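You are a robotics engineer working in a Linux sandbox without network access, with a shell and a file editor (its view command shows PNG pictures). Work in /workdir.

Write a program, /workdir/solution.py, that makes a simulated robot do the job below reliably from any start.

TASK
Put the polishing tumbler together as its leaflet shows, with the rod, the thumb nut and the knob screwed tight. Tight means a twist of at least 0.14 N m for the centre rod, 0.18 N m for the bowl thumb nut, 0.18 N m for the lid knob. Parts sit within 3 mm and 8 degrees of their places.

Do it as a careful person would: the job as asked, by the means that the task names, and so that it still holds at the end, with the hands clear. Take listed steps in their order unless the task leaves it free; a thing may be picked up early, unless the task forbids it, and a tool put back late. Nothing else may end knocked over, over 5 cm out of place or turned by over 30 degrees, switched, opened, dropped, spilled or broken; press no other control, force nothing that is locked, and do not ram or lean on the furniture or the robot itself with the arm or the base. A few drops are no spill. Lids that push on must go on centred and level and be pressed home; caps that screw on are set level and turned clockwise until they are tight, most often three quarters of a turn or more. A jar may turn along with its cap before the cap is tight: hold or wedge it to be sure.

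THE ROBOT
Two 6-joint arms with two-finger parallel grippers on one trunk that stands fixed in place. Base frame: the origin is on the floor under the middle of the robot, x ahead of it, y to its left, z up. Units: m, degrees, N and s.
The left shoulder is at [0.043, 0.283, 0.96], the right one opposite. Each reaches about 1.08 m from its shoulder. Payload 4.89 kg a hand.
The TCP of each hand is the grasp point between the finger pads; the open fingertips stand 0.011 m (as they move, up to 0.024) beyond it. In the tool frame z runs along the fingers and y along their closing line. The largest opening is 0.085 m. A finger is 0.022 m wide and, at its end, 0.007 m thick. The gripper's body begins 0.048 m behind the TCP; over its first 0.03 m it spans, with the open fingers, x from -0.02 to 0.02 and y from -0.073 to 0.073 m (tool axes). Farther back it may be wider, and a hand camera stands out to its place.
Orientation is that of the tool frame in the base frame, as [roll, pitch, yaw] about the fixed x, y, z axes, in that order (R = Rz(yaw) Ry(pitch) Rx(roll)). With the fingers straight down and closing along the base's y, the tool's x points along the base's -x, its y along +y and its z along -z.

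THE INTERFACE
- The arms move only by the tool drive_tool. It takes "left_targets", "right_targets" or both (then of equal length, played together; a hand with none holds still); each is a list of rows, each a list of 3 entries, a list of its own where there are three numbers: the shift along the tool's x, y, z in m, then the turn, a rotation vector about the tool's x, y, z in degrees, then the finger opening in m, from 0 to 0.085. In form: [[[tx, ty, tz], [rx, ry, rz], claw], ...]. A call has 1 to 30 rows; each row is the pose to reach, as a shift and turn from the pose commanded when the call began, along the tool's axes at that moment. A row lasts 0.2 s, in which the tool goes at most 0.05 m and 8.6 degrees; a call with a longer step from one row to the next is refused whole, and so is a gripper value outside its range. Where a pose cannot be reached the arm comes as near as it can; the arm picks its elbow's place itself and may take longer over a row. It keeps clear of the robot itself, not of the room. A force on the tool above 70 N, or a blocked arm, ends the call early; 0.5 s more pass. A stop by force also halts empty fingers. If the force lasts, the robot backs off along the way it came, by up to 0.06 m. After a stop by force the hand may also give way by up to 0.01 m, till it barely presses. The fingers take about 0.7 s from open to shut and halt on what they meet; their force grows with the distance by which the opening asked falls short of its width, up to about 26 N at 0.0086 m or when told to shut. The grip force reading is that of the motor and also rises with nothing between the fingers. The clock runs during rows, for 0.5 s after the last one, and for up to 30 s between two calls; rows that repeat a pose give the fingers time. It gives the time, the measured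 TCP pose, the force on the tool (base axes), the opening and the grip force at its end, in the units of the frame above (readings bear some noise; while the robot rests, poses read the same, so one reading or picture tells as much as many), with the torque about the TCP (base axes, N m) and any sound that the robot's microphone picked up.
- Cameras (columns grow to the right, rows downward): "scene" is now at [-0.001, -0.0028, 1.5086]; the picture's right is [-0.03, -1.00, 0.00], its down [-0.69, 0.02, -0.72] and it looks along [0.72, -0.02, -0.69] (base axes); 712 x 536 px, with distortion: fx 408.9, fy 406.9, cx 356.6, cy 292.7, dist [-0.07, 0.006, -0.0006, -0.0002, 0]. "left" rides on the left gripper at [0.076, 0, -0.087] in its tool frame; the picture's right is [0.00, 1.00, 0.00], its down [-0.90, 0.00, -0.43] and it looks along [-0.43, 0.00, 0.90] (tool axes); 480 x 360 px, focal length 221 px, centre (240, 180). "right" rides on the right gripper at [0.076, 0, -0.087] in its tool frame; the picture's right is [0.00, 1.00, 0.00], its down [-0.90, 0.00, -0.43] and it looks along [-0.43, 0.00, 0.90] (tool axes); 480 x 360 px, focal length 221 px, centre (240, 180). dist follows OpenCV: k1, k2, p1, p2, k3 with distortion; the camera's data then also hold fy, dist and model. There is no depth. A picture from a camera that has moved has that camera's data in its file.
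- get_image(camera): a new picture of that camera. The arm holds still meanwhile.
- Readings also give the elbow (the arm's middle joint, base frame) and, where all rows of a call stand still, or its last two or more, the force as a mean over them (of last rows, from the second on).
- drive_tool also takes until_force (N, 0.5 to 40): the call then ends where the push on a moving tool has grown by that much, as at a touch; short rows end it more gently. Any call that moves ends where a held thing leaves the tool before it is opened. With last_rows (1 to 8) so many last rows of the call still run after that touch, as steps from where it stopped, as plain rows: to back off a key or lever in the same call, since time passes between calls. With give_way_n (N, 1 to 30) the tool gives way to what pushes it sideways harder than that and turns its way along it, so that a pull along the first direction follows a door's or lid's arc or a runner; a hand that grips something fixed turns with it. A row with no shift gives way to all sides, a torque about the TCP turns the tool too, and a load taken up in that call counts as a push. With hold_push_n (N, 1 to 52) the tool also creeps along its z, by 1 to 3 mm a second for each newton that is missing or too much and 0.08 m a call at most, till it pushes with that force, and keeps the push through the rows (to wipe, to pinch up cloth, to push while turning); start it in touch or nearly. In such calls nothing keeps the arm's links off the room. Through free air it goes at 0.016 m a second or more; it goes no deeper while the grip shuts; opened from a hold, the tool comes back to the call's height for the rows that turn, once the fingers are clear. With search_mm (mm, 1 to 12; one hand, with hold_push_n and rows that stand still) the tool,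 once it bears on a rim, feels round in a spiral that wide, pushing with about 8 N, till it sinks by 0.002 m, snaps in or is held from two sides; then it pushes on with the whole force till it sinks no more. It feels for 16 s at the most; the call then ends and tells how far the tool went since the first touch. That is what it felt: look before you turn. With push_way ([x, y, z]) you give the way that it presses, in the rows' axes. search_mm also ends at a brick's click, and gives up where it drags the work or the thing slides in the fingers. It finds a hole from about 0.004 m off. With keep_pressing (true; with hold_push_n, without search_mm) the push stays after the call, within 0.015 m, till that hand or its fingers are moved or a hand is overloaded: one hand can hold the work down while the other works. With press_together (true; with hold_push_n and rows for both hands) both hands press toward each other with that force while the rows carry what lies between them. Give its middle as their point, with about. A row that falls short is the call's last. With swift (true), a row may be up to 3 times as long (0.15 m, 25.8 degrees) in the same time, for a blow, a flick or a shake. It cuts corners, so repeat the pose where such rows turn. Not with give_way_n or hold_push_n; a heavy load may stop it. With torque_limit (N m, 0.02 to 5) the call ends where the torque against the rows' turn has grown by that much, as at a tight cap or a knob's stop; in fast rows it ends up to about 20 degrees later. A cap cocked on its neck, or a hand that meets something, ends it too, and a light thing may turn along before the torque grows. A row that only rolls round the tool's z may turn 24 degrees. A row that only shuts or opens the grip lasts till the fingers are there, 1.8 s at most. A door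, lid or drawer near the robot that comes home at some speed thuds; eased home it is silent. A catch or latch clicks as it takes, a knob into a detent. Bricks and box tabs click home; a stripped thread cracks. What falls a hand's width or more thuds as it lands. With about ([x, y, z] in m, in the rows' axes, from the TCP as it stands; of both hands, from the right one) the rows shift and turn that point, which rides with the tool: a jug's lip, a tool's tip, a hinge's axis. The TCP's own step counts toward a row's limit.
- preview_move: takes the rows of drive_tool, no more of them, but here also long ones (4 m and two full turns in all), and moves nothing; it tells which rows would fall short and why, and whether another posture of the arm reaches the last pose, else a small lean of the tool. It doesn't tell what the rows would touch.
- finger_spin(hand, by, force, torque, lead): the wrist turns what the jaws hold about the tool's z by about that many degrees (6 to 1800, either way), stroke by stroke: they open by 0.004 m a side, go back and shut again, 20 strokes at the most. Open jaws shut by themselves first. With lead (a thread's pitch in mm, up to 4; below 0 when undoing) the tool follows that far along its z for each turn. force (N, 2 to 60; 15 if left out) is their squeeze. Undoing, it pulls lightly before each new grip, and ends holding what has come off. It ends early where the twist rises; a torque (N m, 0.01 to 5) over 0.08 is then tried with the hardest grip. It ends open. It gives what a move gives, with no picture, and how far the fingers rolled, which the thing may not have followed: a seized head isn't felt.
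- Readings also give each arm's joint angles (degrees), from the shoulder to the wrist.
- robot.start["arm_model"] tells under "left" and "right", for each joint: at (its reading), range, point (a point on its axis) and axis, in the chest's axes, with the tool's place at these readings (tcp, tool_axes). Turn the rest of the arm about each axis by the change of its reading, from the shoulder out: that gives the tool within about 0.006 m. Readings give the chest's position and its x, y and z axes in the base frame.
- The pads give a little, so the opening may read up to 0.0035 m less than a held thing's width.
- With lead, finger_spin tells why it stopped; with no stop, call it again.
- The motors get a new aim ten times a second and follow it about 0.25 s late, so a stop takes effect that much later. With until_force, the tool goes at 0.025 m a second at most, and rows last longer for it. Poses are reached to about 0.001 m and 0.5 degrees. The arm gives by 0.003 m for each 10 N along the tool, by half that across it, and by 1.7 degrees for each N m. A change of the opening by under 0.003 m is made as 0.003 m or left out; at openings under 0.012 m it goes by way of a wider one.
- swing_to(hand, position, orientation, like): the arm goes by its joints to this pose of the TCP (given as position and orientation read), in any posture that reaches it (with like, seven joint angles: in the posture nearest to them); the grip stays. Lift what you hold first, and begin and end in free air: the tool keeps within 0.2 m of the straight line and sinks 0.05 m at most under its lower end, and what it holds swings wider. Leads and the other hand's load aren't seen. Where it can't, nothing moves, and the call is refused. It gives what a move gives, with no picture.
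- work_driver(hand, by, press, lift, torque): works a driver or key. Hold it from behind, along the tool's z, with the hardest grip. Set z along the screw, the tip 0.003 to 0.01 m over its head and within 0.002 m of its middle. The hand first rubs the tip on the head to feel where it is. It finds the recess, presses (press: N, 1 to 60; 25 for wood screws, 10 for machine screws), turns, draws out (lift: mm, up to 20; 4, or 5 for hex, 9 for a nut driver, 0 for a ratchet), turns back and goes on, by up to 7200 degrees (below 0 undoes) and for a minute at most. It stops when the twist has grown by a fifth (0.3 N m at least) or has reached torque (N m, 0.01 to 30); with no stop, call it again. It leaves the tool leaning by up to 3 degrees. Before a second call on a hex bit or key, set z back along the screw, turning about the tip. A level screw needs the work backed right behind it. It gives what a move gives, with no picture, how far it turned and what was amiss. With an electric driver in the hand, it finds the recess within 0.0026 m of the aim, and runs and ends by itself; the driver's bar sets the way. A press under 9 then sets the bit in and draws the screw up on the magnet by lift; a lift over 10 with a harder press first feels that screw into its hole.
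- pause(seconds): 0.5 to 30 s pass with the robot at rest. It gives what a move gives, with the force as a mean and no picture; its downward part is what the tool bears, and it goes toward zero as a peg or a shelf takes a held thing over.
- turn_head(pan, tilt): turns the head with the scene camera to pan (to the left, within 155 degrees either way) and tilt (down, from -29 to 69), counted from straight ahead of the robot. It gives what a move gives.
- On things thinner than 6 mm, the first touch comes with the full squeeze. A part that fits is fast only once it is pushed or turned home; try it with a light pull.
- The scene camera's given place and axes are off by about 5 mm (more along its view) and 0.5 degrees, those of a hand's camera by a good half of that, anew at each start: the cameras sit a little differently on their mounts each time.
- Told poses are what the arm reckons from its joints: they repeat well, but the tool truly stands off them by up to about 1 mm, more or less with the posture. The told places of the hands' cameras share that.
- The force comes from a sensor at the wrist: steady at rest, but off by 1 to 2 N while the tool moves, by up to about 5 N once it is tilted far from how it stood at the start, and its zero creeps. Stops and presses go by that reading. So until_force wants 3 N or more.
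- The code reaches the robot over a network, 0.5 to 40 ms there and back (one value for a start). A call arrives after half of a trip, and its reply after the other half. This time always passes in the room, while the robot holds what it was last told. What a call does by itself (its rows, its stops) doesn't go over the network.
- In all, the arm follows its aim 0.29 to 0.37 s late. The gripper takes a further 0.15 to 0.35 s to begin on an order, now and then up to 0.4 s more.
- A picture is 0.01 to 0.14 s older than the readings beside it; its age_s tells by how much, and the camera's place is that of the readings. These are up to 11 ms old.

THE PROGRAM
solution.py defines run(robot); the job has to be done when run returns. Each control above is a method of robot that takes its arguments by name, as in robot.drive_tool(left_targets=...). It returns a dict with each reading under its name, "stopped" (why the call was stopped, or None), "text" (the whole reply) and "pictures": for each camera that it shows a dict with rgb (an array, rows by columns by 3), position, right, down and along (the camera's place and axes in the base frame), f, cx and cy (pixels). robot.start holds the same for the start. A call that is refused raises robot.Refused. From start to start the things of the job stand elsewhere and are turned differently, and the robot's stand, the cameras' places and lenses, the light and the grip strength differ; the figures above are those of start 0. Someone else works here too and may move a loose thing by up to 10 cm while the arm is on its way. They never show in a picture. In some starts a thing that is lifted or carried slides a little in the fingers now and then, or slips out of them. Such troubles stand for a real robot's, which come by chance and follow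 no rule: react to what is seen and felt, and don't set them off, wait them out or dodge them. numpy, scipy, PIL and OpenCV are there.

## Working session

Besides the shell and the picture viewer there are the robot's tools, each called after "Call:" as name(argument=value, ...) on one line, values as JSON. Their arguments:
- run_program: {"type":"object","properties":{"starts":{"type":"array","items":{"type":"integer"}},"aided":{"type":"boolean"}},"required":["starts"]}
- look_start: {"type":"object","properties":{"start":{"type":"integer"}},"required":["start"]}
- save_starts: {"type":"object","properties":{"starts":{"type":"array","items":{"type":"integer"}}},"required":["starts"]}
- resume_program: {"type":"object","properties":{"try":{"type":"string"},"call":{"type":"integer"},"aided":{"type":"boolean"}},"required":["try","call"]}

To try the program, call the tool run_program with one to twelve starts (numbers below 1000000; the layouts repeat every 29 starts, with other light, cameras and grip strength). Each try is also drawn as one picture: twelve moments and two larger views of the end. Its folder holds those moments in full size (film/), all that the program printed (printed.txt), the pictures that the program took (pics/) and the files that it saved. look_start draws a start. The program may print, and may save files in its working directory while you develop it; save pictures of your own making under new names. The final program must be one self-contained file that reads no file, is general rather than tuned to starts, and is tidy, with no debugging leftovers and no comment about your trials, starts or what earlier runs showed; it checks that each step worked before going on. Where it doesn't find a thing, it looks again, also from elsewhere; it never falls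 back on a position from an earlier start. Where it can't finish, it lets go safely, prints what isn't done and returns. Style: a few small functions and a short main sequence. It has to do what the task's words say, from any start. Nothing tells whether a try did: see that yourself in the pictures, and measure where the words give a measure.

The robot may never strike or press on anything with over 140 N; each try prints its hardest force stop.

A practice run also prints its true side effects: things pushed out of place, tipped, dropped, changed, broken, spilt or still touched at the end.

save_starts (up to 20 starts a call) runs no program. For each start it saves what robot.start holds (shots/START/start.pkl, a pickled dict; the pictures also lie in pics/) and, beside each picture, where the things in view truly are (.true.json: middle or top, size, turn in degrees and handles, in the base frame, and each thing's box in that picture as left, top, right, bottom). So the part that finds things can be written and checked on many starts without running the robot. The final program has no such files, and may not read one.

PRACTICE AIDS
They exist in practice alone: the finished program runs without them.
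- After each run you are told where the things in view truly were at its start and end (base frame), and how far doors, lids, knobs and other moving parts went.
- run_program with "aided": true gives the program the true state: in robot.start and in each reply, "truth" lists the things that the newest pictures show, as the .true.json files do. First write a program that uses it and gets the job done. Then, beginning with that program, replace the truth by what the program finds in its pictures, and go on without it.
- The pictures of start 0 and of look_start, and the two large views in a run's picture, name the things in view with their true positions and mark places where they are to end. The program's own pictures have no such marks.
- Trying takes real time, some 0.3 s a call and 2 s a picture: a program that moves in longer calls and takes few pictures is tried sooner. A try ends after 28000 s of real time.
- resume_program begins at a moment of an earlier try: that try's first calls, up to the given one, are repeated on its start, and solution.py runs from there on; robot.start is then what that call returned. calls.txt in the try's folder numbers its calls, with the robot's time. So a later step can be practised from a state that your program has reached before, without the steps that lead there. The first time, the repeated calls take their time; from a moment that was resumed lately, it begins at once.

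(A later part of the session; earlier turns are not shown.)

View /workdir/pics/all.png

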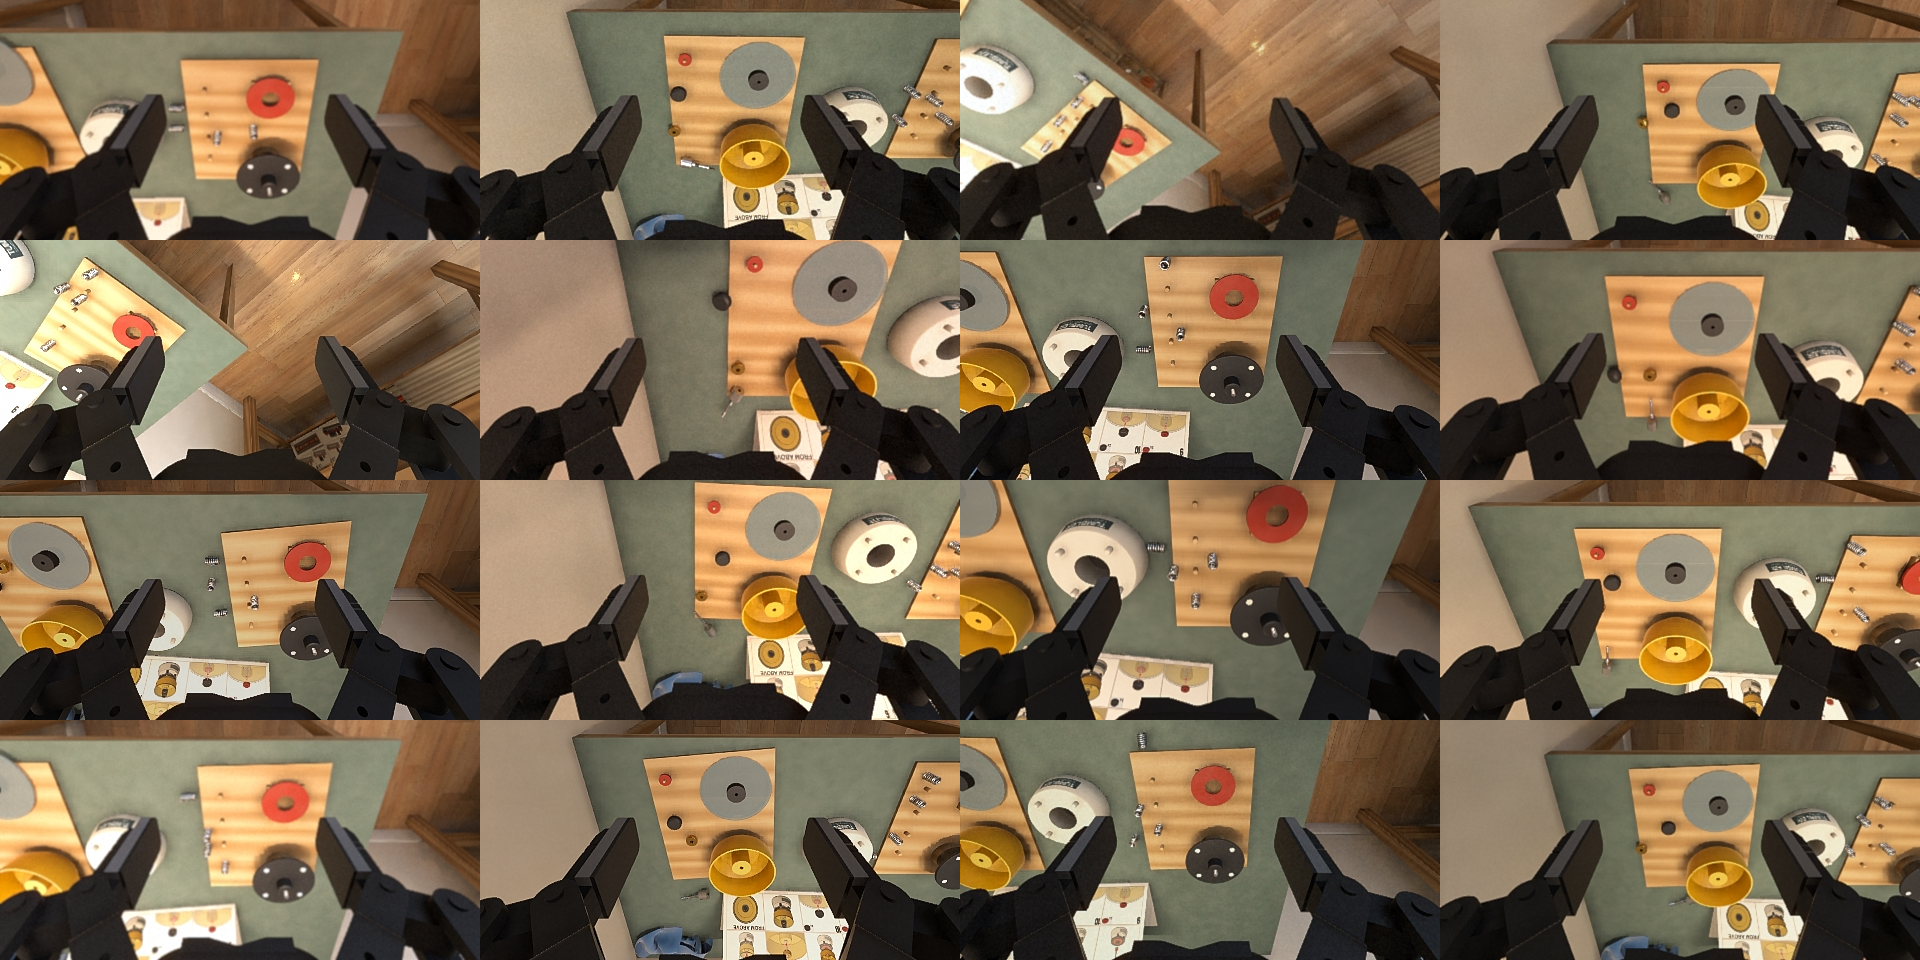

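```bash
cd /workdir && cat > dev/lib0.py <<'EOF'
import numpy as np, cv2, pickle
from scipy.spatial.transform import Rotation as Rot
np.set_printoptions(suppress=True, linewidth=200)
def unit(v):
    v = np.asarray(v, float); return v / np.linalg.norm(v)
def rv(v): return Rot.from_rotvec(v, degrees=True).as_matrix()
def rz(d): return rv([0, 0, d])
def rotvec(R): return Rot.from_matrix(R).as_rotvec(degrees=True)
DOWN = np.diag([-1., 1., -1.])
UP = np.array([0, 0, 1.])
CAMP = np.array([0.076, 0, -0.087])
CAMA = unit([-0.43, 0, 0.903])
def down(yaw=0, pitch=0): return rz(yaw) @ rv([0, -pitch, 0]) @ DOWN

def ik(side, p, R):
    s = 1 if side == 'right' else -1
    w = np.asarray(p) - 0.242 * R[:, 2] - [0.06, -0.42 * s, 0.96]
    q1 = np.arctan2(w[1], w[0]) - s * np.arcsin(0.127 / np.hypot(w[0], w[1]))
    f = np.array([np.cos(q1), np.sin(q1), 0]); n = np.cross(UP, f)
    a = unit(np.cross(R[:, 2], n))
    v = w - 0.1 * a - s * 0.127 * n
    q6 = np.degrees(np.arccos(s * n @ R[:, 2]))
    q7 = np.degrees(np.arctan2(R[:, 1] @ a, -R[:, 0] @ a)) * s
    return np.linalg.norm(v), s * np.degrees(q1), np.degrees(np.arctan2(a[2], a @ f)), q6, q7

class Arm:
    def __init__(s, robot, side):
        s.robot, s.side = robot, side
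        r = robot.start
        if side + '_position' not in r: r = robot.pause(seconds=0.5)
        s.take(r); s.claw = min(0.085, s.width); s.cp, s.cR = s.p, s.R; s.quiet = False
    def take(s, r):
        s.r = r
        s.p = np.array(r[s.side + '_position'])
        s.R = Rot.from_euler('xyz', r[s.side + '_orientation'], degrees=True).as_matrix()
        s.F = np.array(r[s.side + '_contact_force']); s.T = np.array(r[s.side + '_ft_torque'])
        s.width = r[s.side + '_width']
        return r
    def sync(s): s.cp, s.cR = s.p, s.R
    def log(s, tag=''):
        r = s.r
        std = ('clock', 'left_', 'right_', 'chest', 'head', 'left joints', 'right joints')
        extra = [l for l in r['text'].split('\n') if not l.startswith(std)]
        print(s.side[0], tag, 't=%.0f' % r['clock'], np.round(s.p, 4), 'e', np.round((s.p - s.cp) * 1000, 1), np.round(rotvec(s.R @ s.cR.T), 1), 'F', s.F, 'T', s.T, 'w', s.width, r[s.side + '_grasp_force'], r['stopped'] or '', *extra)
    def drive(s, rows, **kw):
        r = s.take(s.robot.drive_tool(**{s.side + '_targets': rows}, **kw))
        s.cp, s.cR = s.cp + s.cR @ rows[-1][0], s.cR @ rv(rows[-1][1])
        if not s.quiet or r['stopped']: s.log(','.join(kw))
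        if r['stopped'] or 'hold_push_n' in kw or np.linalg.norm(s.p - s.cp) > 0.01: s.sync()
        return r
    def move(s, p=None, R=None, claw=None, step=0.045, turn=8.0, **kw):
        p = s.cp if p is None else np.asarray(p, float); R = s.cR if R is None else R
        if claw is not None: s.claw = claw
        while True:
            d = s.cR.T @ (p - s.cp); w = rotvec(s.cR.T @ R)
            n = int(max(1, np.ceil(np.linalg.norm(d) / step), np.ceil(np.linalg.norm(w) / turn)))
            rows = [[(d * k / n).tolist(), (w * k / n).tolist(), s.claw] for k in range(1, n + 1)]
            r = s.drive(rows[:30], **kw)
            if len(rows) <= 30 or r['stopped']: return r
    def still(s, n=1, claw=None, **kw):
        if claw is not None: s.claw = claw
        return s.drive([[[0, 0, 0], [0, 0, 0], s.claw]] * n, **kw)
    def fine(s, p, R=None, n=2):
        R = s.cR if R is None else R
        s.move(p, R)
        for _ in range(n): s.move(s.cp + (p - s.p), R @ s.R.T @ s.cR)
    def ok(s, p, R):
        d, q1, a, q6, q7 = ik(s.side, p, R)
        return d < 0.812 and abs(q7) < 170 and 20 < q6 < 160
    def view(s, target, dist, yaw=0, pitch=0):
        R = down(yaw, pitch)
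        c = np.asarray(target) - dist * (R @ CAMA)
        return c - R @ CAMP, R
    def pic(s):
        r = s.robot.get_image(camera=s.side)
        p = r['pictures'][s.side]; p['truth'] = r.get('truth'); p['tp'], p['tR'], p['side'] = s.p, s.R, s.side
        return p
def truth(robot, names=None, cam='scene'):
    T = robot.get_image(camera=cam)['truth']
    for t in T:
        if names and any(n in t['name'] for n in names): print('   TRUE', *t.values())
    return T
def get(T, name): return [t for t in T if name in t['name']]
EOF
python3 - <<'EOF'
import sys; sys.path.insert(0,'/workdir/dev')
from lib0 import *
for s in (0,2):
  d=pickle.load(open(f'/workdir/shots/{s}/start.pkl','rb'))
  for c in ('left','right'):
    print(np.round(ik(c,d[c+'_position'],Rot.from_euler('xyz',d[c+'_orientation'],degrees=True).as_matrix()),3), d[c+'_joint angles'], d[c+'_orientation'], d['arm_model'][c]['point'][0], d['chest axes'])
print(ik('right',[1.0319, -0.1351, 0.9704],Rot.from_euler('xyz',[-179.7, 39.7, 179.9],degrees=True).as_matrix()),[10.4, 65.8, 0.0, 30.1, 135.2, 96.9, 8.1])
for p in ([0.8852,-0.0289,0.877],[0.9617,-0.3937,0.9226],[0.8739,-0.0433,0.9401]): print(ik('right',p,DOWN))
print(ik('left',[0.9526,0.2683,0.9141],DOWN))
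EOF
cat dev/lib0.py > solution.py; cat >> solution.py <<'EOF'

def run(robot):
    L, Rr = Arm(robot, 'left'), Arm(robot, 'right')
    T = robot.start['truth']; out = {}
    left = get(T, 'base')[0]['centre'][0] > 0.83
    a = L if left else Rr
    home = a.p
    for name in (['base', 'motor', 'cushion', 'coil'] if left else ['base', 'tumbler bowl', 'tumbler lid', 'washer', 'knob', 'nut', 'rod']):
        t = get(T, name); t = ([x for x in t if x['tilt'] == 0 and x['centre'][2] > 0.76] or t)[0]
        c = np.array(t['centre']); big = t['size'][0] > 0.1
        c[2] = t['foot_top_z'][1] - (0.012 if big else 0)
        for yaw, pitch in ((-100, 0), (0, -20), (0, 35), (100, 0)) if name != 'rod' else ((0, 35), (0, 50), (-15, 45), (25, 45)):
            p, R = a.view(c, 0.17 if big or name == 'rod' else 0.15, yaw, pitch)
            if name == 'nut' and yaw: p[2] += 0.01
            if name == 'nut' and not yaw: p[1] -= 0.02
            while not a.ok(p + 0.05 * UP, R): p[0] -= 0.005
            a.move(p + 0.05 * UP, R); a.move(p, R); out.setdefault(name, []).append(a.pic()); a.move(p + 0.05 * UP, R)
        if name == 'base':
            print('fine'); a.fine(np.array([0.8, c[1], 0.88]), DOWN, 4); a.still(3)
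    if left:
        c = np.array(get(T, 'motor')[0]['centre'])
        p, R = a.view(c, 0.21, 110, -80)
        p, R = c + [-0.03, 0.12, 0.03], down(-60, 62)
        if a.ok(p, R):
            a.move(a.cp + 0.1 * UP, DOWN); a.move(p + 0.12 * UP, R); a.move(p, R, until_force=8); out['motor'].append(a.pic()); a.move(p + 0.12 * UP, R)
    pickle.dump(out, open('views.pkl', 'wb'))
EOF
```

```text
[ 0.571  7.662  0.013 89.901  7.562] [7.0, 14.2, 0.0, 91.6, 105.8, 89.9, 6.8] [-179.9, 0.0, 179.9] [0.06, 0.42, 0.0] [[1.0, 0.0, 0.0], [0.0, 1.0, 0.0], [0.0, 0.0, 1.0]]
[ 0.566 -4.152 -0.    90.    -4.152] [-4.9, 8.1, 0.0, 92.7, 100.8, 90.0, -4.9] [180.0, 0.0, 180.0] [0.06, -0.42, 0.0] [[1.0, 0.0, 0.0], [0.0, 1.0, 0.0], [0.0, 0.0, 1.0]]
[ 0.6   44.676  0.    90.    44.676] [44.0, 11.7, 0.0, 85.7, 97.4, 90.0, 44.0] [-180.0, 0.0, -180.0] [0.06, 0.42, 0.0] [[1.0, 0.0004, 0.0], [-0.0004, 1.0, 0.0], [0.0, 0.0, 1.0]]
[  0.404 -87.153   0.     90.    -87.153] [-88.3, -14.1, 0.0, 121.2, 107.0, 90.0, -88.3] [-180.0, 0.0, 180.0] [0.06, -0.42, 0.0] [[1.0, 0.0004, 0.0], [-0.0004, 1.0, 0.0], [0.0, 0.0, 1.0]]
(np.float64(0.7904845331577625), np.float64(10.881086558226531), np.float64(39.135887715616654), np.float64(97.2855287362336), np.float64(8.496668779993351)) [10.4, 65.8, 0.0, 30.1, 135.2, 96.9, 8.1]
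(np.float64(0.8198800466100215), np.float64(17.364199781874053), np.float64(0.0), np.float64(90.0), np.float64(17.364199781874053))
(np.float64(0.8190646905454535), np.float64(-6.4226051211125705), np.float64(0.0), np.float64(90.0), np.float64(-6.4226051211125705))
(np.float64(0.8185190610134682), np.float64(16.6954183983536), np.float64(0.0), np.float64(90.0), np.float64(16.695418398353596))
(np.float64(0.8202342963485112), np.float64(1.5819765681893598), np.float64(0.0), np.float64(90.0), np.float64(1.5819765681893598))
```

Call:
run_program(starts=[8,12], aided=true)

```text
start 8: the program ran to its end; ended at 106 s after 75 calls; force stops 0; side effects: none; picture: runs/004_start8/film.png
truly, at the start (base frame, m): tumbler base middle [0.852, -0.088, 0.771], turned -81.0 degrees; coil spring middle [0.706, 0.047, 0.748], turned 4.0 degrees; coil spring middle [0.76, 0.042, 0.755], turned -34.0 degrees; coil spring middle [0.803, 0.135, 0.763], turned 124.0 degrees; coil spring middle [0.846, 0.059, 0.748], turned -170.0 degrees; motor plate middle [0.871, 0.255, 0.792], turned -84.0 degrees; rubber cushion middle [0.702, 0.238, 0.762], turned -84.0 degrees; tumbler bowl middle [0.875, -0.28, 0.783], turned -90.0 degrees; tumbler lid middle [0.695, -0.28, 0.76], turned -90.0 degrees; lid washer middle [0.655, -0.425, 0.758], turned -90.0 degrees; centre rod middle [1.01, -0.421, 0.752], turned 27.0 degrees; bowl thumb nut middle [0.714, -0.384, 0.755], turned 91.0 degrees; lid knob middle [0.763, -0.43, 0.757], turned 66.0 degrees; spring board middle [0.791, 0.207, 0.752], turned -84.0 degrees; bowl board middle [0.785, -0.33, 0.754], turned -90.0 degrees
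truly, at the end (base frame, m): tumbler base middle [0.852, -0.088, 0.771], turned -81.0 degrees; coil spring middle [0.706, 0.047, 0.748], turned 4.0 degrees; coil spring middle [0.76, 0.042, 0.755], turned -34.0 degrees; coil spring middle [0.803, 0.135, 0.763], turned 124.0 degrees; coil spring middle [0.846, 0.059, 0.748], turned -170.0 degrees; motor plate middle [0.871, 0.255, 0.792], turned -84.0 degrees; rubber cushion middle [0.702, 0.238, 0.762], turned -84.0 degrees; tumbler bowl middle [0.875, -0.28, 0.783], turned -90.0 degrees; tumbler lid middle [0.695, -0.28, 0.76], turned -90.0 degrees; lid washer middle [0.655, -0.425, 0.758], turned -90.0 degrees; centre rod middle [1.01, -0.421, 0.752], turned 27.0 degrees; bowl thumb nut middle [0.714, -0.384, 0.755], turned 91.0 degrees; lid knob middle [0.763, -0.43, 0.757], turned 66.0 degrees; spring board middle [0.791, 0.207, 0.752], turned -84.0 degrees; bowl board middle [0.785, -0.33, 0.754], turned -90.0 degrees
5 0.8626] e [-0.4  0.2  0.2] [-0.4 -0.1  0.1] F [-0.9  0.5  0.4] T [-0.08 -0.14 -0.02] w 0.0852 0.0 
l  t=74 [0.7434 0.1966 0.8692] e [-57.6  72.9  -7.2] [ -0.4  -0.2 -91.9] F [-0.2  0.3  0.7] T [-0.06 -0.03  0.  ] w 0.0852 0.0  left hand out of reach, approached as far as the arm can: row 10 (row 10: joint 6 at its end (1 is at the shoulder); short by 0.008 m and 8.0 degrees)
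l  t=75 [0.7434 0.1968 0.8693] e [-57.6  73.1  42.9] [ -0.4  -0.2 -92. ] F [-0.3  0.7  0.7] T [-0.11 -0.03  0.  ] w 0.0852 0.0  left hand out of reach, approached as far as the arm can: row 1 (row 1: joint 6 at its end (1 is at the shoulder); short by 0.009 m and 8.0 degrees)
l  t=76 [0.744  0.1978 0.8683] e [-57.   74.1  -8.1] [ -0.6  -0.4 -91.6] F [-0.6 -0.3  0.2] T [ 0.04 -0.09 -0.01] w 0.0852 0.0  left hand out of reach, approached as far as the arm can: row 1 (row 1: joint 6 at its end (1 is at the shoulder); short by 0.008 m and 8.0 degrees)
l  t=81 [0.8245 0.1349 0.8698] e [-0.9 -0.1  0.2] [-0.  -0.1 -0.1] F [-1.9 -0.1 -1. ] T [ 0.03 -0.19  0.  ] w 0.0852 0.1 
l  t=82 [0.8252 0.1352 0.8196] e [-0.2  0.2  0. ] [ 0.1  0.  -0. ] F [-0.8 -0.7  0.1] T [ 0.1  -0.1  -0.04] w 0.0852 0.1 
l  t=83 [0.8251 0.1345 0.869 ] e [-0.3 -0.5 -0.6] [ 0.1  0.1 -0. ] F [-0.7 -0.6 -1.8] T [ 0.09  0.01 -0.06] w 0.0852 0.1 
l  t=85 [0.7845 0.135  0.8747] e [-0.2  0.   0.4] [0.2 0.1 0.1] F [1.5 0.7 1.7] T [-0.13  0.29 -0.04] w 0.0852 0.1 
l  t=86 [0.7842 0.135  0.8247] e [-0.5  0.   0.4] [ 0.1  0.2 -0. ] F [1.7 0.2 2.1] T [-0.08  0.32  0.01] w 0.0852 0.0 
l  t=87 [0.7843 0.1352 0.8742] e [-0.4  0.2 -0.1] [ 0.1  0.2 -0. ] F [0.7 0.5 2. ] T [-0.13  0.22 -0.03] w 0.0852 0.0 
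l  t=91 [0.8009 0.1457 0.8762] e [-0.1 -0.6 -0.2] [0.2 0.1 0. ] F [-0.6 -0.6  1.3] T [ 0.07 -0.08 -0.01] w 0.0852 0.0 
l  t=92 [0.8007 0.1457 0.8267] e [-0.3 -0.6  0.3] [ 0.2  0.1 -0.1] F [-0.5  0.1  1.4] T [ 0.   -0.07  0.  ] w 0.0852 0.0 
l  t=93 [0.8004 0.1457 0.8769] e [-0.6 -0.6  0.5] [ 0.2  0.1 -0.1] F [-0.5 -0.4  0.2] T [ 0.06 -0.07 -0.01] w 0.0852 0.0 
l  t=96 [0.8009 0.1458 0.9761] e [-0.1 -0.5 -0.3] [0. 0. 0.] F [-0.2  0.1 -0.1] T [-0.02 -0.04 -0.02] w 0.0852 0.1 
l  t=99 [0.8416 0.375  0.9428] e [ 0.6 -0.   0.8] [ 0.2  0.  -0.1] F [ 1.2 -4.8  0.1] T [0.29 0.09 0.15] w 0.0852 0.0 
l until_force t=105 [0.8412 0.3747 0.8219] e [ 0.2 -0.3 -0.1] [ 0.3  0.1 -0.1] F [ 0.8 -3.8  0.8] T [0.31 0.11 0.14] w 0.0852 0.0 
l  t=106 [0.8415 0.3748 0.9423] e [ 0.5 -0.2  0.3] [0.1 0.2 0. ] F [ 0.6 -3.7  0.2] T [0.21 0.05 0.14] w 0.0852 0.2

start 12: the program ran to its end; ended at 154 s after 118 calls; force stops 0; side effects: none; picture: runs/004_start12/film.png
truly, at the start (base frame, m): tumbler base middle [0.802, -0.085, 0.771], turned -84.0 degrees; coil spring middle [0.764, 0.089, 0.763], turned -93.0 degrees; coil spring middle [0.804, 0.087, 0.763], turned -117.0 degrees; coil spring middle [0.681, 0.054, 0.748], turned 4.0 degrees; coil spring middle [0.856, 0.123, 0.763], turned -89.0 degrees; motor plate middle [0.858, 0.248, 0.792], turned -89.0 degrees; rubber cushion middle [0.688, 0.244, 0.762], turned -89.0 degrees; tumbler bowl middle [0.875, -0.28, 0.783], turned -90.0 degrees; tumbler lid middle [0.653, -0.313, 0.76], turned 173.0 degrees; lid washer middle [0.655, -0.425, 0.758], turned -90.0 degrees; centre rod middle [1.065, -0.369, 0.752], turned 27.0 degrees; bowl thumb nut middle [0.841, -0.459, 0.755], turned 59.0 degrees; lid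 knob middle [0.74, -0.46, 0.757], turned -108.0 degrees; spring board middle [0.774, 0.206, 0.752], turned -89.0 degrees; bowl board middle [0.785, -0.33, 0.754], turned -90.0 degrees
truly, at the end (base frame, m): tumbler base middle [0.802, -0.085, 0.771], turned -84.0 degrees; coil spring middle [0.764, 0.089, 0.763], turned -93.0 degrees; coil spring middle [0.804, 0.087, 0.763], turned -117.0 degrees; coil spring middle [0.681, 0.054, 0.748], turned 4.0 degrees; coil spring middle [0.856, 0.123, 0.763], turned -89.0 degrees; motor plate middle [0.858, 0.248, 0.792], turned -89.0 degrees; rubber cushion middle [0.688, 0.244, 0.762], turned -89.0 degrees; tumbler bowl middle [0.875, -0.28, 0.783], turned -90.0 degrees; tumbler lid middle [0.653, -0.313, 0.76], turned 173.0 degrees; lid washer middle [0.655, -0.425, 0.758], turned -90.0 degrees; centre rod middle [1.065, -0.369, 0.752], turned 27.0 degrees; bowl thumb nut middle [0.841, -0.459, 0.755], turned 59.0 degrees; lid knob middle [0.74, -0.46, 0.757], turned -108.0 degrees; bowl board middle [0.785, -0.33, 0.754], turned -90.0 degrees; blue cloth middle [1.254, -0.502, 0.757], its own corners [[1.239, -0.376, 0.742], [1.26, -0.481, 0.741], [1.351, -0.616, 0.748], [1.187, -0.472, 0.741]], 28% lying open; tumbler leaflet middle [1.127, -0.056, 0.873], turned -84.0 degrees
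.2 0.3] F [ 1.7 -0.5  1.4] T [0.08 0.29 0.04] w 0.0853 0.1 
r  t=134 [ 0.8301 -0.4637  0.8627] e [ -8.9 -16.   -7.7] [ 17.5 -14.7 -55. ] F [ 1.5 -0.2  0.9] T [0.01 0.23 0.06] w 0.0853 0.0 stopped in row 8 (right hand): the arm was blocked (forearm on something outside); the commanded pose is now the measured one the right forearm leant on something, up to 24 N stops so far: 1 stopped in row 8 (right hand): the arm was blocked (forearm on something outside); the commanded pose is now the measured one
r  t=136 [ 0.839  -0.4471  0.8209] e [-0.   0.6  0.5] [ 0.3  0.2 -0.1] F [ 0.4 -0.6  0. ] T [0.08 0.04 0.02] w 0.0853 0.0  the right forearm leant on something, up to 13 N stops so far: 1
r  t=137 [ 0.8387 -0.4473  0.87  ] e [-0.3  0.4 -0.4] [ 0.1  0.1 -0.1] F [ 0.3 -0.2 -0.6] T [ 0.02  0.04 -0.01] w 0.0853 0.0  stops so far: 1
r  t=141 [ 1.0284 -0.3696  0.8735] e [-0.8 -0.6  0.4] [-0.  0.  0.] F [ 1.8 -0.7  1. ] T [0.08 0.27 0.05] w 0.0853 0.0  stops so far: 1
r  t=142 [ 1.0289 -0.3694  0.8233] e [-0.3 -0.4  0.2] [-0.1 -0.  -0.1] F [ 1.5 -0.7  1.2] T [0.11 0.25 0.07] w 0.0853 0.1  stops so far: 1
r  t=143 [ 1.0288 -0.3697  0.8731] e [-0.4 -0.7 -0. ] [-0.1 -0.  -0.1] F [ 1.6 -1.1  1. ] T [0.13 0.25 0.09] w 0.0853 0.0  stops so far: 1
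r  t=144 [ 1.016  -0.3695  0.8619] e [ 0.1 -0.5 -0.1] [0.  0.2 0. ] F [ 2.4 -1.6  2. ] T [0.16 0.42 0.18] w 0.0853 0.1  stops so far: 1
r  t=145 [ 1.0159 -0.3695  0.8124] e [-0.  -0.5  0.4] [-0.   0.1 -0. ] F [ 2.4 -0.9  2. ] T [0.12 0.41 0.12] w 0.0853 0.0  stops so far: 1
r  t=146 [ 1.0152 -0.3695  0.8618] e [-0.7 -0.5 -0.2] [-0.   0.2  0. ] F [ 2.3 -1.4  1.8] T [0.16 0.4  0.15] w 0.0853 0.1  stops so far: 1
r  t=148 [ 1.0215 -0.3576  0.8661] e [-0.1 -0.2  0. ] [ 0.3 -0.1 -0.1] F [ 2.  -1.3  1.8] T [0.21 0.33 0.08] w 0.0853 0.1  stops so far: 1
r  t=149 [ 1.0213 -0.3577  0.8166] e [-0.3 -0.3  0.5] [ 0.2 -0.1 -0.2] F [ 1.9 -1.4  2.1] T [0.24 0.37 0.12] w 0.0853 0.0  stops so far: 1
r  t=150 [ 1.0214 -0.3576  0.8662] e [-0.2 -0.2  0.1] [ 0.2  0.  -0.2] F [ 2.1 -1.1  1.7] T [0.17 0.35 0.05] w 0.0853 0.1  stops so far: 1
r  t=152 [ 1.0238 -0.3889  0.8665] e [-0.5 -0.9  0.4] [ 0.2  0.1 -0.2] F [ 2.6 -1.1  1.3] T [0.06 0.36 0.19] w 0.0853 0.0  stops so far: 1
r  t=153 [ 1.0241 -0.3878  0.8164] e [-0.2  0.2  0.3] [ 0.2  0.1 -0.2] F [ 2.3 -0.3  1.8] T [-0.01  0.38  0.12] w 0.0853 0.0  stops so far: 1
r  t=154 [ 1.024  -0.3882  0.8665] e [-0.3 -0.2  0.4] [ 0.3  0.1 -0.1] F [ 2.1 -0.5  1.5] T [0.01 0.33 0.12] w 0.0853 0.0  stops so far: 1
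```

```bash
cd /workdir && grep -n -B3 "leant" runs/004_start12/printed.txt | cut -c1-170 | head -20; grep -A7 fine runs/004_start12/printed.txt | cut -c1-100;  grep -A7 fine runs/004_start8/printed.txt | cut -c1-100; ls runs/004_start12 runs/004_start12/film
```

```text
74-r  t=130 [ 0.8231 -0.4787  0.8584] e [0.4 0.3 0.1] [0.2 0.1 0.3] F [ 1.8 -1.   1.3] T [0.14 0.3  0.09] w 0.0853 0.0 
75-r  t=131 [ 0.8231 -0.4785  0.8083] e [0.4 0.5 0. ] [0.2 0.1 0.4] F [ 1.8 -0.5  1.5] T [0.08 0.31 0.06] w 0.0853 0.0 
76-r  t=132 [ 0.8232 -0.4784  0.8581] e [ 0.5  0.6 -0.2] [0.2 0.2 0.3] F [ 1.7 -0.5  1.4] T [0.08 0.29 0.04] w 0.0853 0.1 
77:r  t=134 [ 0.8301 -0.4637  0.8627] e [ -8.9 -16.   -7.7] [ 17.5 -14.7 -55. ] F [ 1.5 -0.2  0.9] T [0.01 0.23 0.06] w 0.0853 0.0 stopped in row 8 (right hand): the arm 
78:r  t=136 [ 0.839  -0.4471  0.8209] e [-0.   0.6  0.5] [ 0.3  0.2 -0.1] F [ 0.4 -0.6  0. ] T [0.08 0.04 0.02] w 0.0853 0.0  the right forearm leant on something, up to 
fine
r  t=24 [ 0.7998 -0.085   0.8797] e [-0.2  0.  -0.3] [ 0.  -0.1  0.1] F [-0.2 -0.1  0.3] T [ 0.02 -0
r  t=25 [ 0.7999 -0.0851  0.8797] e [-0.3 -0.1 -0.6] [ 0.  -0.2  0.2] F [ 0.4 -0.2  0.1] T [0.04 0.0
r  t=26 [ 0.7999 -0.0849  0.8806] e [-0.4  0.   0. ] [ 0.   0.1 -0.1] F [-0.3 -0.1 -0.2] T [ 0.02 -0
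r  t=27 [ 0.7998 -0.0847  0.88  ] e [-0.6  0.3  0. ] [0.  0.  0.1] F [ 0.1 -0.3 -0.1] T [0.04 0.01 0
r  t=28 [ 0.8009 -0.085   0.8797] e [ 0.3  0.3 -0.3] [ 0.  -0.1  0.2] F [ 0.   0.  -0.2] T [ 0.01 -0
r  t=29 [ 0.8008 -0.085   0.8797] e [ 0.2  0.3 -0.3] [ 0.  -0.1  0.2] F [-0.2 -0.3  0. ] T [ 0.05 -0
r  t=33 [ 0.8741 -0.2826  0.9224] e [-0.4  0.3 -0.1] [ 0.2 -0.1  0.2] F [ 0.   0.1 -0.5] T [-0.01  0
fine
l  t=24 [ 0.7994 -0.0882  0.8805] e [-0.6 -0.2  0.5] [-0.1  0.2  0.2] F [-0.5 -0.1  0.6] T [ 0.01 -0
l  t=25 [ 0.8008 -0.088   0.8805] e [ 0.2 -0.2  1. ] [-0.1 -0.1 -0.1] F [-0.1  0.1  0.3] T [-0.01 -0
l  t=26 [ 0.8    -0.0881  0.8791] e [ 0.2 -0.3  0.1] [-0.2  0.1  0.1] F [-0.3 -0.3  0.4] T [ 0.03 -0
l  t=27 [ 0.7999 -0.0883  0.8802] e [ 0.1 -0.6  0.3] [-0.3  0.3  0.3] F [-0.3  0.1  0. ] T [-0.01 -0
l  t=28 [ 0.7997 -0.0873  0.8801] e [-0.2  0.1  0.4] [-0.3  0.  -0. ] F [ 0.2 -0.3  0.5] T [ 0.04  0
l  t=29 [ 0.7997 -0.0873  0.8799] e [-0.2  0.1  0.2] [-0.3  0.  -0. ] F [-0.1 -0.2 -0.1] T [ 0.03 -0
l  t=32 [0.8703 0.2525 0.9414] e [-0.2  0.4 -0.1] [-0.2 -0.2  0.2] F [-0.5  0.   0.4] T [ 0.   -0.09
runs/004_start12:
calls.txt
film
film.png
pics
printed.txt
solution.py
views.pkl

runs/004_start12/film:
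00_0s.png
01_11s.png
02_33s.png
03_44s.png
04_55s.png
05_66s.png
06_82s.png
07_93s.png
08_105s.png
09_120s.png
10_144s.png
11_154s.png
```

View /workdir/runs/004_start12/film.png

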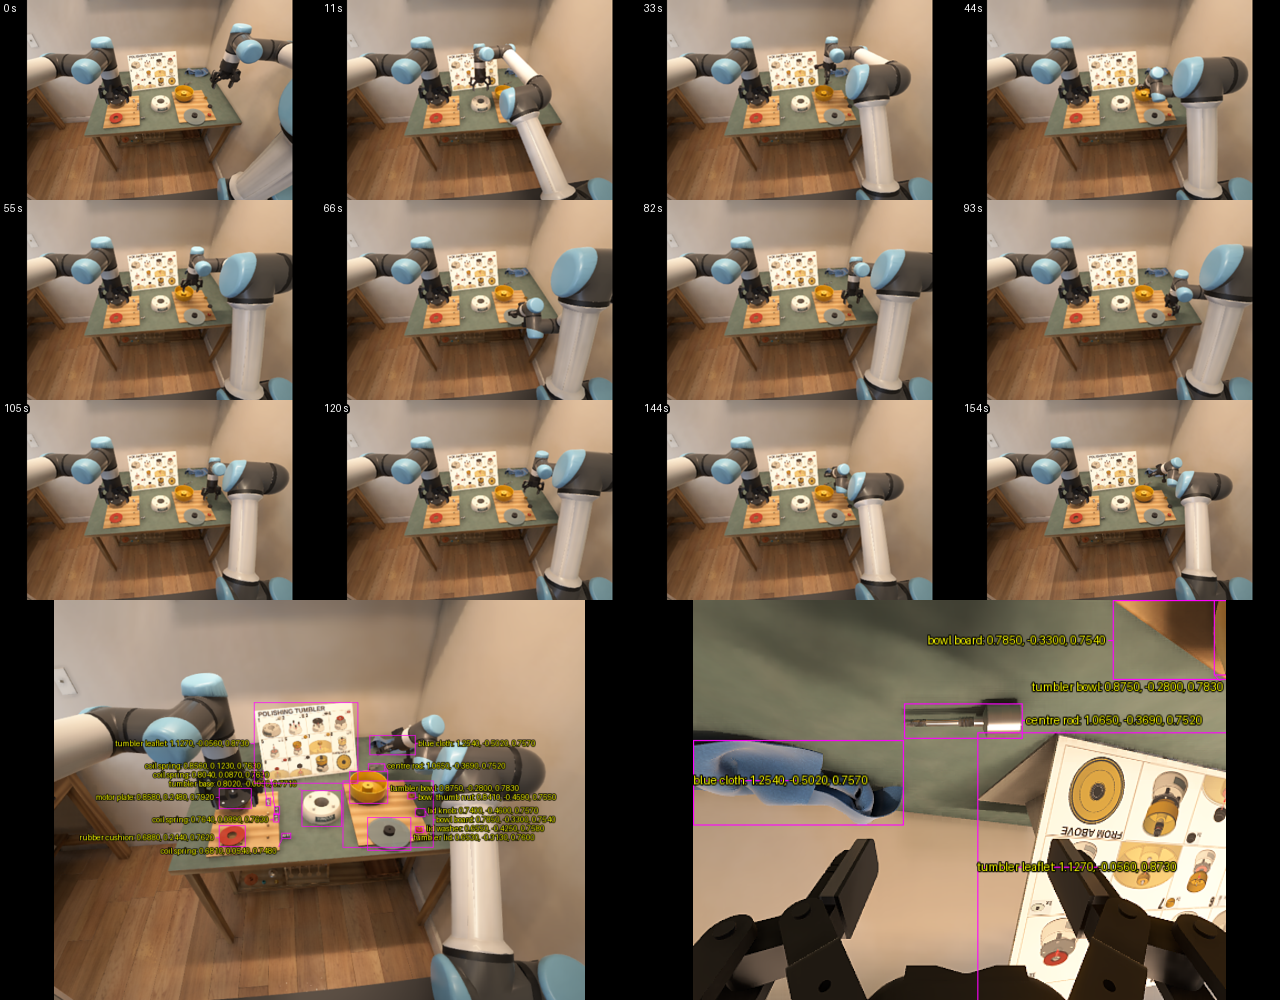

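```bash
cd /workdir && sed -i 's/0\.127/0.134/g' dev/lib0.py && python3 - <<'EOF'
import pickle,numpy as np
from PIL import Image
A=pickle.load(open('runs/004_start8/views.pkl','rb')); B=pickle.load(open('runs/004_start12/views.pkl','rb'))
W=Image.new('RGB',(1920,1200))
def put(p,box,x,y,s): 
    im=Image.fromarray(p['rgb']).crop(box).rotate(180); W.paste(im.resize((int(im.width*s),int(im.height*s)),Image.LANCZOS),(x,y))
put(A['motor'][4],(0,0,480,360),0,0,1.7)
put(B['rod'][3],(170,80,320,140),820,0,7)
put(B['rod'][0],(150,150,330,210),820,420,3)
put(B['nut'][2],(180,140,330,220),1380,420,2.4)
put(B['base'][2],(120,90,360,270),0,620,3)
put(A['motor'][2],(120,70,360,230),720,620,3)
put(B['knob'][2],(200,140,280,220),1440,620,3)
put(B['washer'][2],(200,140,280,220),1680,620,3)
put(A['coil'][2],(200,130,280,210),1440,860,3)
put(A['coil'][1],(200,140,280,220),1680,860,3)
W.save('pics/m.png')
EOF
```

```text
(no output)
```

View /workdir/pics/m.png

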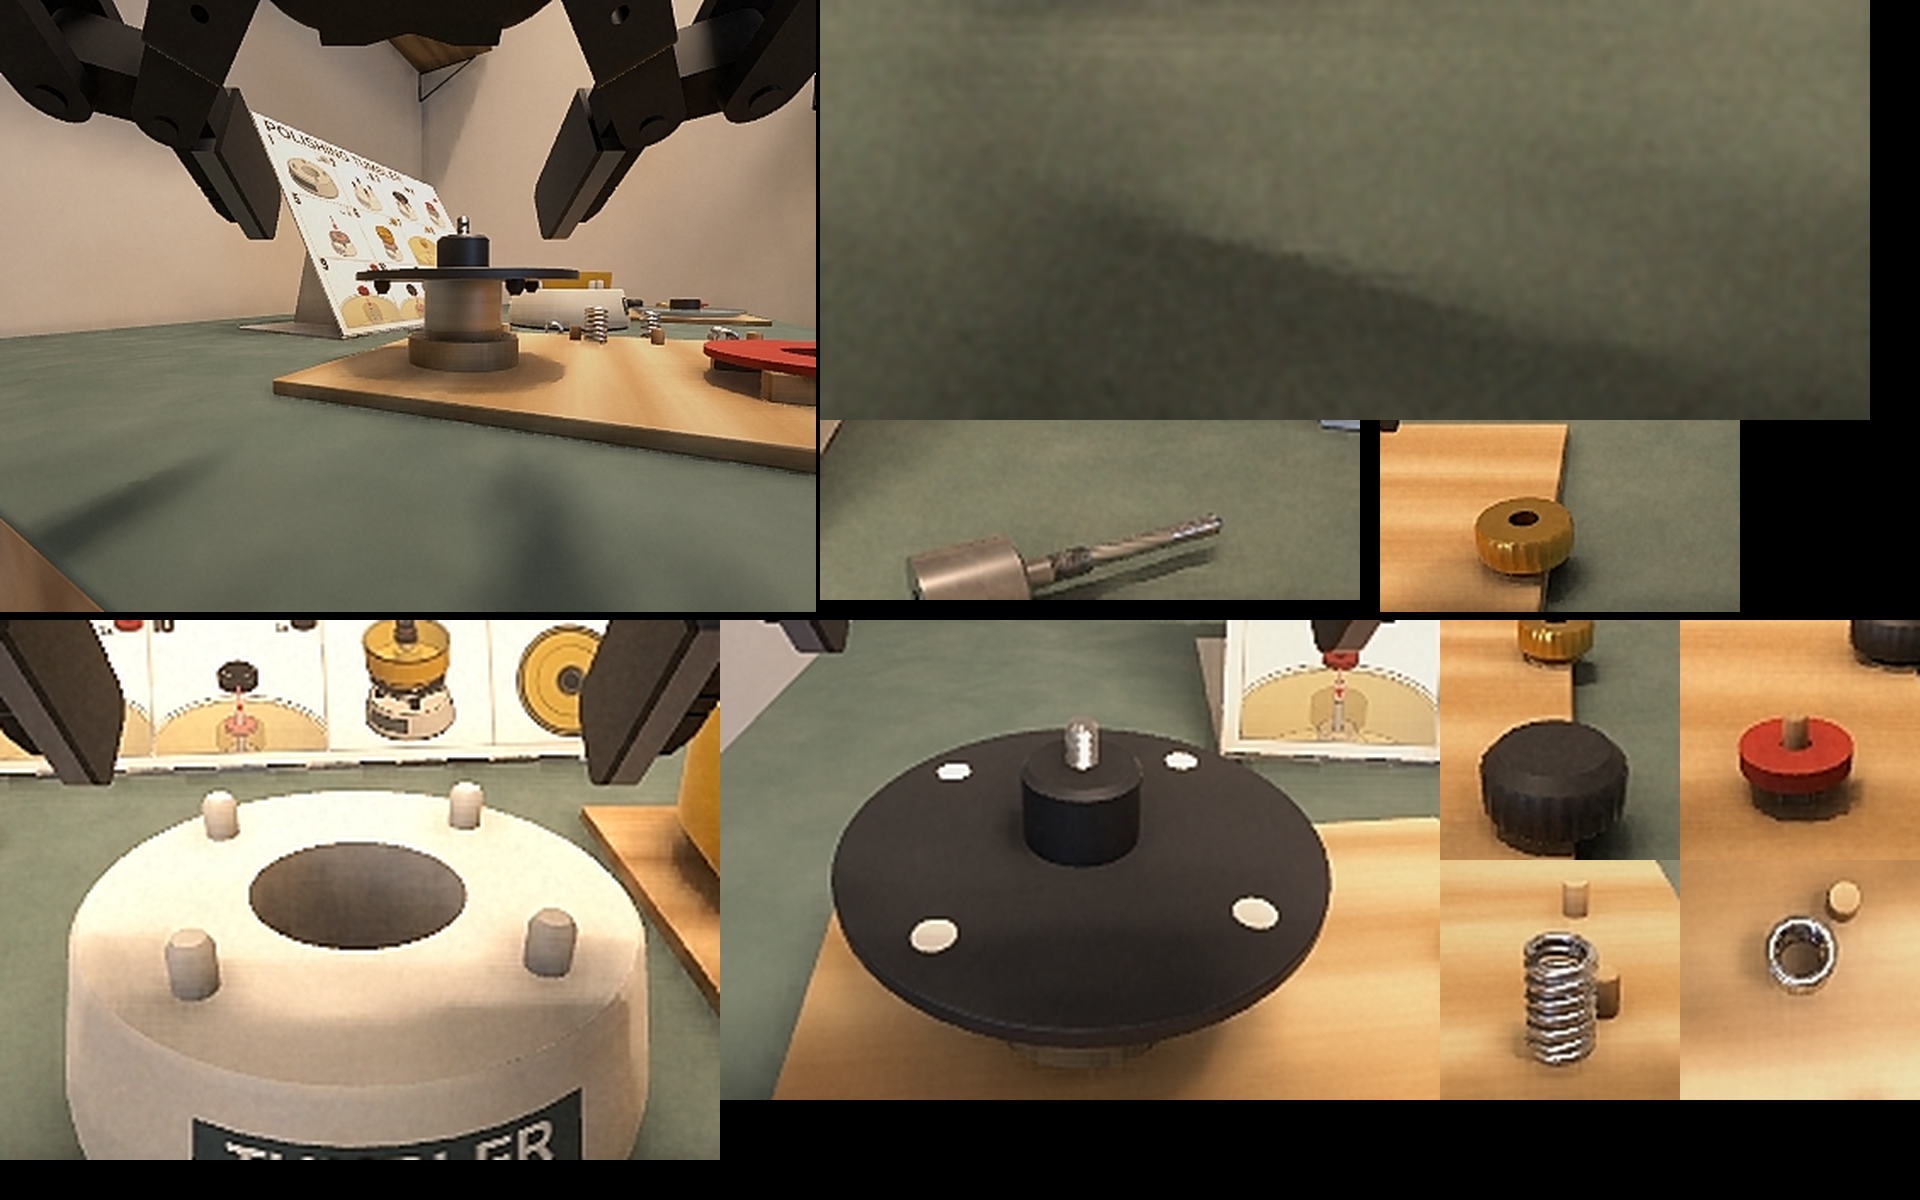

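```bash
cd /workdir && cat > dev/meas.py <<'EOF'
import sys; sys.path.insert(0,'/workdir/dev')
from lib0 import *
from scipy.ndimage import map_coordinates
from scipy.optimize import least_squares
from PIL import Image
def cam(v,c):
    A=np.array([v['right'],v['down'],v['along']]).T
    return v['position']+A@c[:3]*1e-3, A@rv(c[3:])
def proj(v,c,P):
    o,A=cam(v,c); q=(P-o)@A
    return q[...,:2]/q[...,2:]*v['f']+[v['cx']-.5,v['cy']-.5]
def ring(x,y,z,r,a): return np.c_[x+r*np.cos(a),y+r*np.sin(a),z+0*a]*1e-3
def solve(V,parts):
    # parts: name -> (xy, [(r,z,mode,dx,dy)])
    x0=[0]*6; idx={}
    for n,(xy,rs) in parts.items():
        idx[n]=len(x0); x0+=list(xy)
        for r in rs: x0+=[r[0],r[1]]+list(r[3:])
    x=np.array(x0,float)
    def rings(x,n):
        k=idx[n]+2
        for r in parts[n][1]:
            d=x[k+2:k+4] if len(r)>3 else np.zeros(2)
            yield x[idx[n]]+d[0],x[idx[n]+1]+d[1],x[k+1],x[k],r[2]; k+=len(r)-1
    for it,w in enumerate((12,9,6,5,4,3,2.5,2,2,2)):
        M=[]
        for n in parts:
            for v in V[n][:4]:
                im=cv2.GaussianBlur(v['rgb'].astype(np.float32),(0,0),0.7)
                for j,(X,Y,Z,r,mode) in enumerate(rings(x,n)):
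                    if r<8 and w>4: continue
                    a=np.linspace(0,2*np.pi,60 if r>8 else 20,endpoint=False); P=ring(X,Y,Z,r,a)
                    face=((v['position']-P)[:,:2]*np.c_[np.cos(a),np.sin(a)]).sum(1)
                    u=proj(v,x[:6],P); t=proj(v,x[:6],ring(X,Y,Z,r,a+.01))-u; nn=t[:,::-1]*[1,-1]; nn/=np.linalg.norm(nn,axis=1)[:,None]
                    s=np.arange(-w-.5,w+.51,.25); S=u[:,None]+s[None,:,None]*nn[:,None]
                    pr=np.stack([map_coordinates(im[...,c],[S[...,1],S[...,0]],order=3,mode='nearest') for c in range(3)],-1)
                    g=np.linalg.norm(pr[:,4:]-pr[:,:-4],axis=2); k=g.argmax(1)
                    ok=(k>0)&(k<g.shape[1]-1)&(g.max(1)>4)&((u[:,1]<208)|(abs(u[:,0]-240)<68))&(u[:,1]<320)&(u[:,1]>3)
                    if mode=='far': ok&=face<0
                    if mode=='near': ok&=face>0
                    M.append((n,v,j,a[ok],(u+s[2:-2][k][:,None]*nn)[ok],nn[ok]))
        def res(y):
            RR={n:list(rings(y,n)) for n in parts}
            return np.concatenate([((proj(v,y[:6],ring(*RR[n][j][:4],a))-e)*nn).sum(1) for n,v,j,a,e,nn in M]+[(y-x0)*(0.5 if it<3 else 0.02)])
        x=least_squares(res,x,loss='cauchy',f_scale=max(.4,w/6),max_nfev=6).x
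    print('cal',x[:6].round(2),'med res',np.median(abs(res(x))).round(2))
    for n in parts:
        print(n,x[idx[n]:idx[n]+2].round(1))
        for X,Y,Z,r,m in rings(x,n):
            d=np.array([X,Y])-x[idx[n]:idx[n]+2]
            print('    r %.2f z %.2f'%(r,Z),m,*(['at %.2f  %.1f deg'%(np.hypot(*d),np.degrees(np.arctan2(d[1],d[0])))] if d.any() else []))
    return x[:6]
def four(r,z,R,yaw): return [(r,z,'all',R*np.cos(a),R*np.sin(a)) for a in np.radians(yaw+45+90*np.arange(4))]
if __name__=='__main__':
    A=pickle.load(open('runs/004_start8/views.pkl','rb')); B=pickle.load(open('runs/004_start12/views.pkl','rb'))
    ca=solve(A,{'base':((852,-88),[(26,790,'all')]),'motor':((871,255),[(66,799,'far')]+four(5,799,52,-84)),'cushion':((702,238),[(46,764,'far'),(17,764,'near')])})
    cb=solve(B,{'base':((802,-85),[(26,790,'all')]),'tumbler bowl':((875,-280),[(75,818,'far'),(72,818,'all'),(19,800,'all'),(4.5,800,'all')]),'tumbler lid':((653,-313),[(77,757,'far'),(19,773,'far'),(3.5,773,'all')]),'washer':((655,-425),[(13,761,'far')]),'knob':((740,-460),[(17,763,'far')]),'nut':((841,-459),[(14,762,'far'),(4,762,'all')])})
    pickle.dump((ca,cb),open('dev/cal.pkl','wb'))
EOF
time python3 dev/meas.py
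```

```text
cal [ 0.57 -2.14 -2.38  0.07 -0.28  0.01] med res 0.02
base [851.6 -88.4]
    r 27.72 z 789.17 all
motor [870.5 254.1]
    r 65.62 z 801.61 far
    r 5.14 z 802.55 all at 52.15  -39.2 deg
    r 5.07 z 802.36 all at 52.18  50.7 deg
    r 5.05 z 802.59 all at 52.13  140.8 deg
    r 5.10 z 802.60 all at 52.08  -129.2 deg
cushion [701.3 237.3]
    r 45.77 z 763.06 far
    r 17.13 z 763.15 near
cal [-1.89  0.85  0.12  0.1   0.12  0.17] med res 0.24
base [802.1 -85.9]
    r 27.75 z 789.16 all
tumbler bowl [ 874.8 -280.5]
    r 71.54 z 817.29 far
    r 71.49 z 817.47 all
    r 21.90 z 799.46 all
    r 4.69 z 799.43 all
tumbler lid [ 652.8 -313.4]
    r 76.67 z 756.21 far
    r 19.81 z 772.19 far
    r 3.56 z 772.29 all
washer [ 654.6 -425.5]
    r 12.83 z 760.63 far
knob [ 739.4 -458.7]
    r 14.75 z 765.41 far
nut [ 840.8 -459.6]
    r 13.11 z 761.35 far
    r 4.15 z 761.60 all
real	0m11.789s
user	0m16.742s
sys	0m0.148s
```

```bash
cd /workdir && cat > dev/rect.py <<'EOF'
import sys; sys.path.insert(0,'/workdir/dev')
from meas import *
from PIL import ImageDraw
A=pickle.load(open('runs/004_start8/views.pkl','rb')); B=pickle.load(open('runs/004_start12/views.pkl','rb'))
ca,cb=pickle.load(open('dev/cal.pkl','rb'))
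def rect(v,c,o,ax,r0,r1,z0,z1,s=8):
    o=np.array(o); ax=unit(ax); side=unit(np.cross(o-v['position'],ax))
    zz,rr=np.mgrid[z1:z0:-1/s,r0:r1:1/s]
    u=proj(v,c,o+(zz[...,None]*ax+rr[...,None]*side)*1e-3).astype(np.float32)
    im=Image.fromarray(cv2.remap(v['rgb'],u[...,0],u[...,1],cv2.INTER_CUBIC)); d=ImageDraw.Draw(im)
    for z in range(z0,z1+1,5):
        y=(z1-z)*s; d.text((0,y-5),str(z),fill=(0,255,255))
        for r in range(r0,r1+1,5): d.ellipse(((r-r0)*s-1,y-1,(r-r0)*s+1,y+1),fill=(0,255,255) if r else (255,0,0))
    return im
W=Image.new('RGB',(1700,840))
W.paste(rect(A['motor'][4],ca,[.8705,.2541,.7475],UP,-70,30,-5,95),(0,0))
a=np.radians(27-90)
W.paste(rect(B['rod'][3],cb,[1.065,-.369,.752],[np.cos(a),np.sin(a),0],-20,20,-50,50),(810,0))
W.paste(rect(B['nut'][2],cb,[.8408,-.4596,.7475],UP,-20,20,-15,25,7),(1140,0))
W.paste(rect(B['knob'][2],cb,[.7398,-.4603,.7475],UP,-20,20,-15,25,7),(1420,0))
a=np.radians(-84+45+180)
W.paste(rect(B['base'][2],cb,[.8021+.052*np.cos(a),-.0859+.052*np.sin(a),.7893],UP,-20,20,-15,25,7),(1140,280))
W.paste(rect(A['coil'][2],ca,[.8026,.1345,.7475],UP,-20,20,-5,35,7),(1420,280))
W.paste(rect(A['coil'][1],ca,[.8026,.1345,.7765],[1,0,0],-20,20,-20,20,7),(1420,560))
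W.save('pics/m.png')
EOF
python3 dev/rect.py
```

```text
(no output)
```

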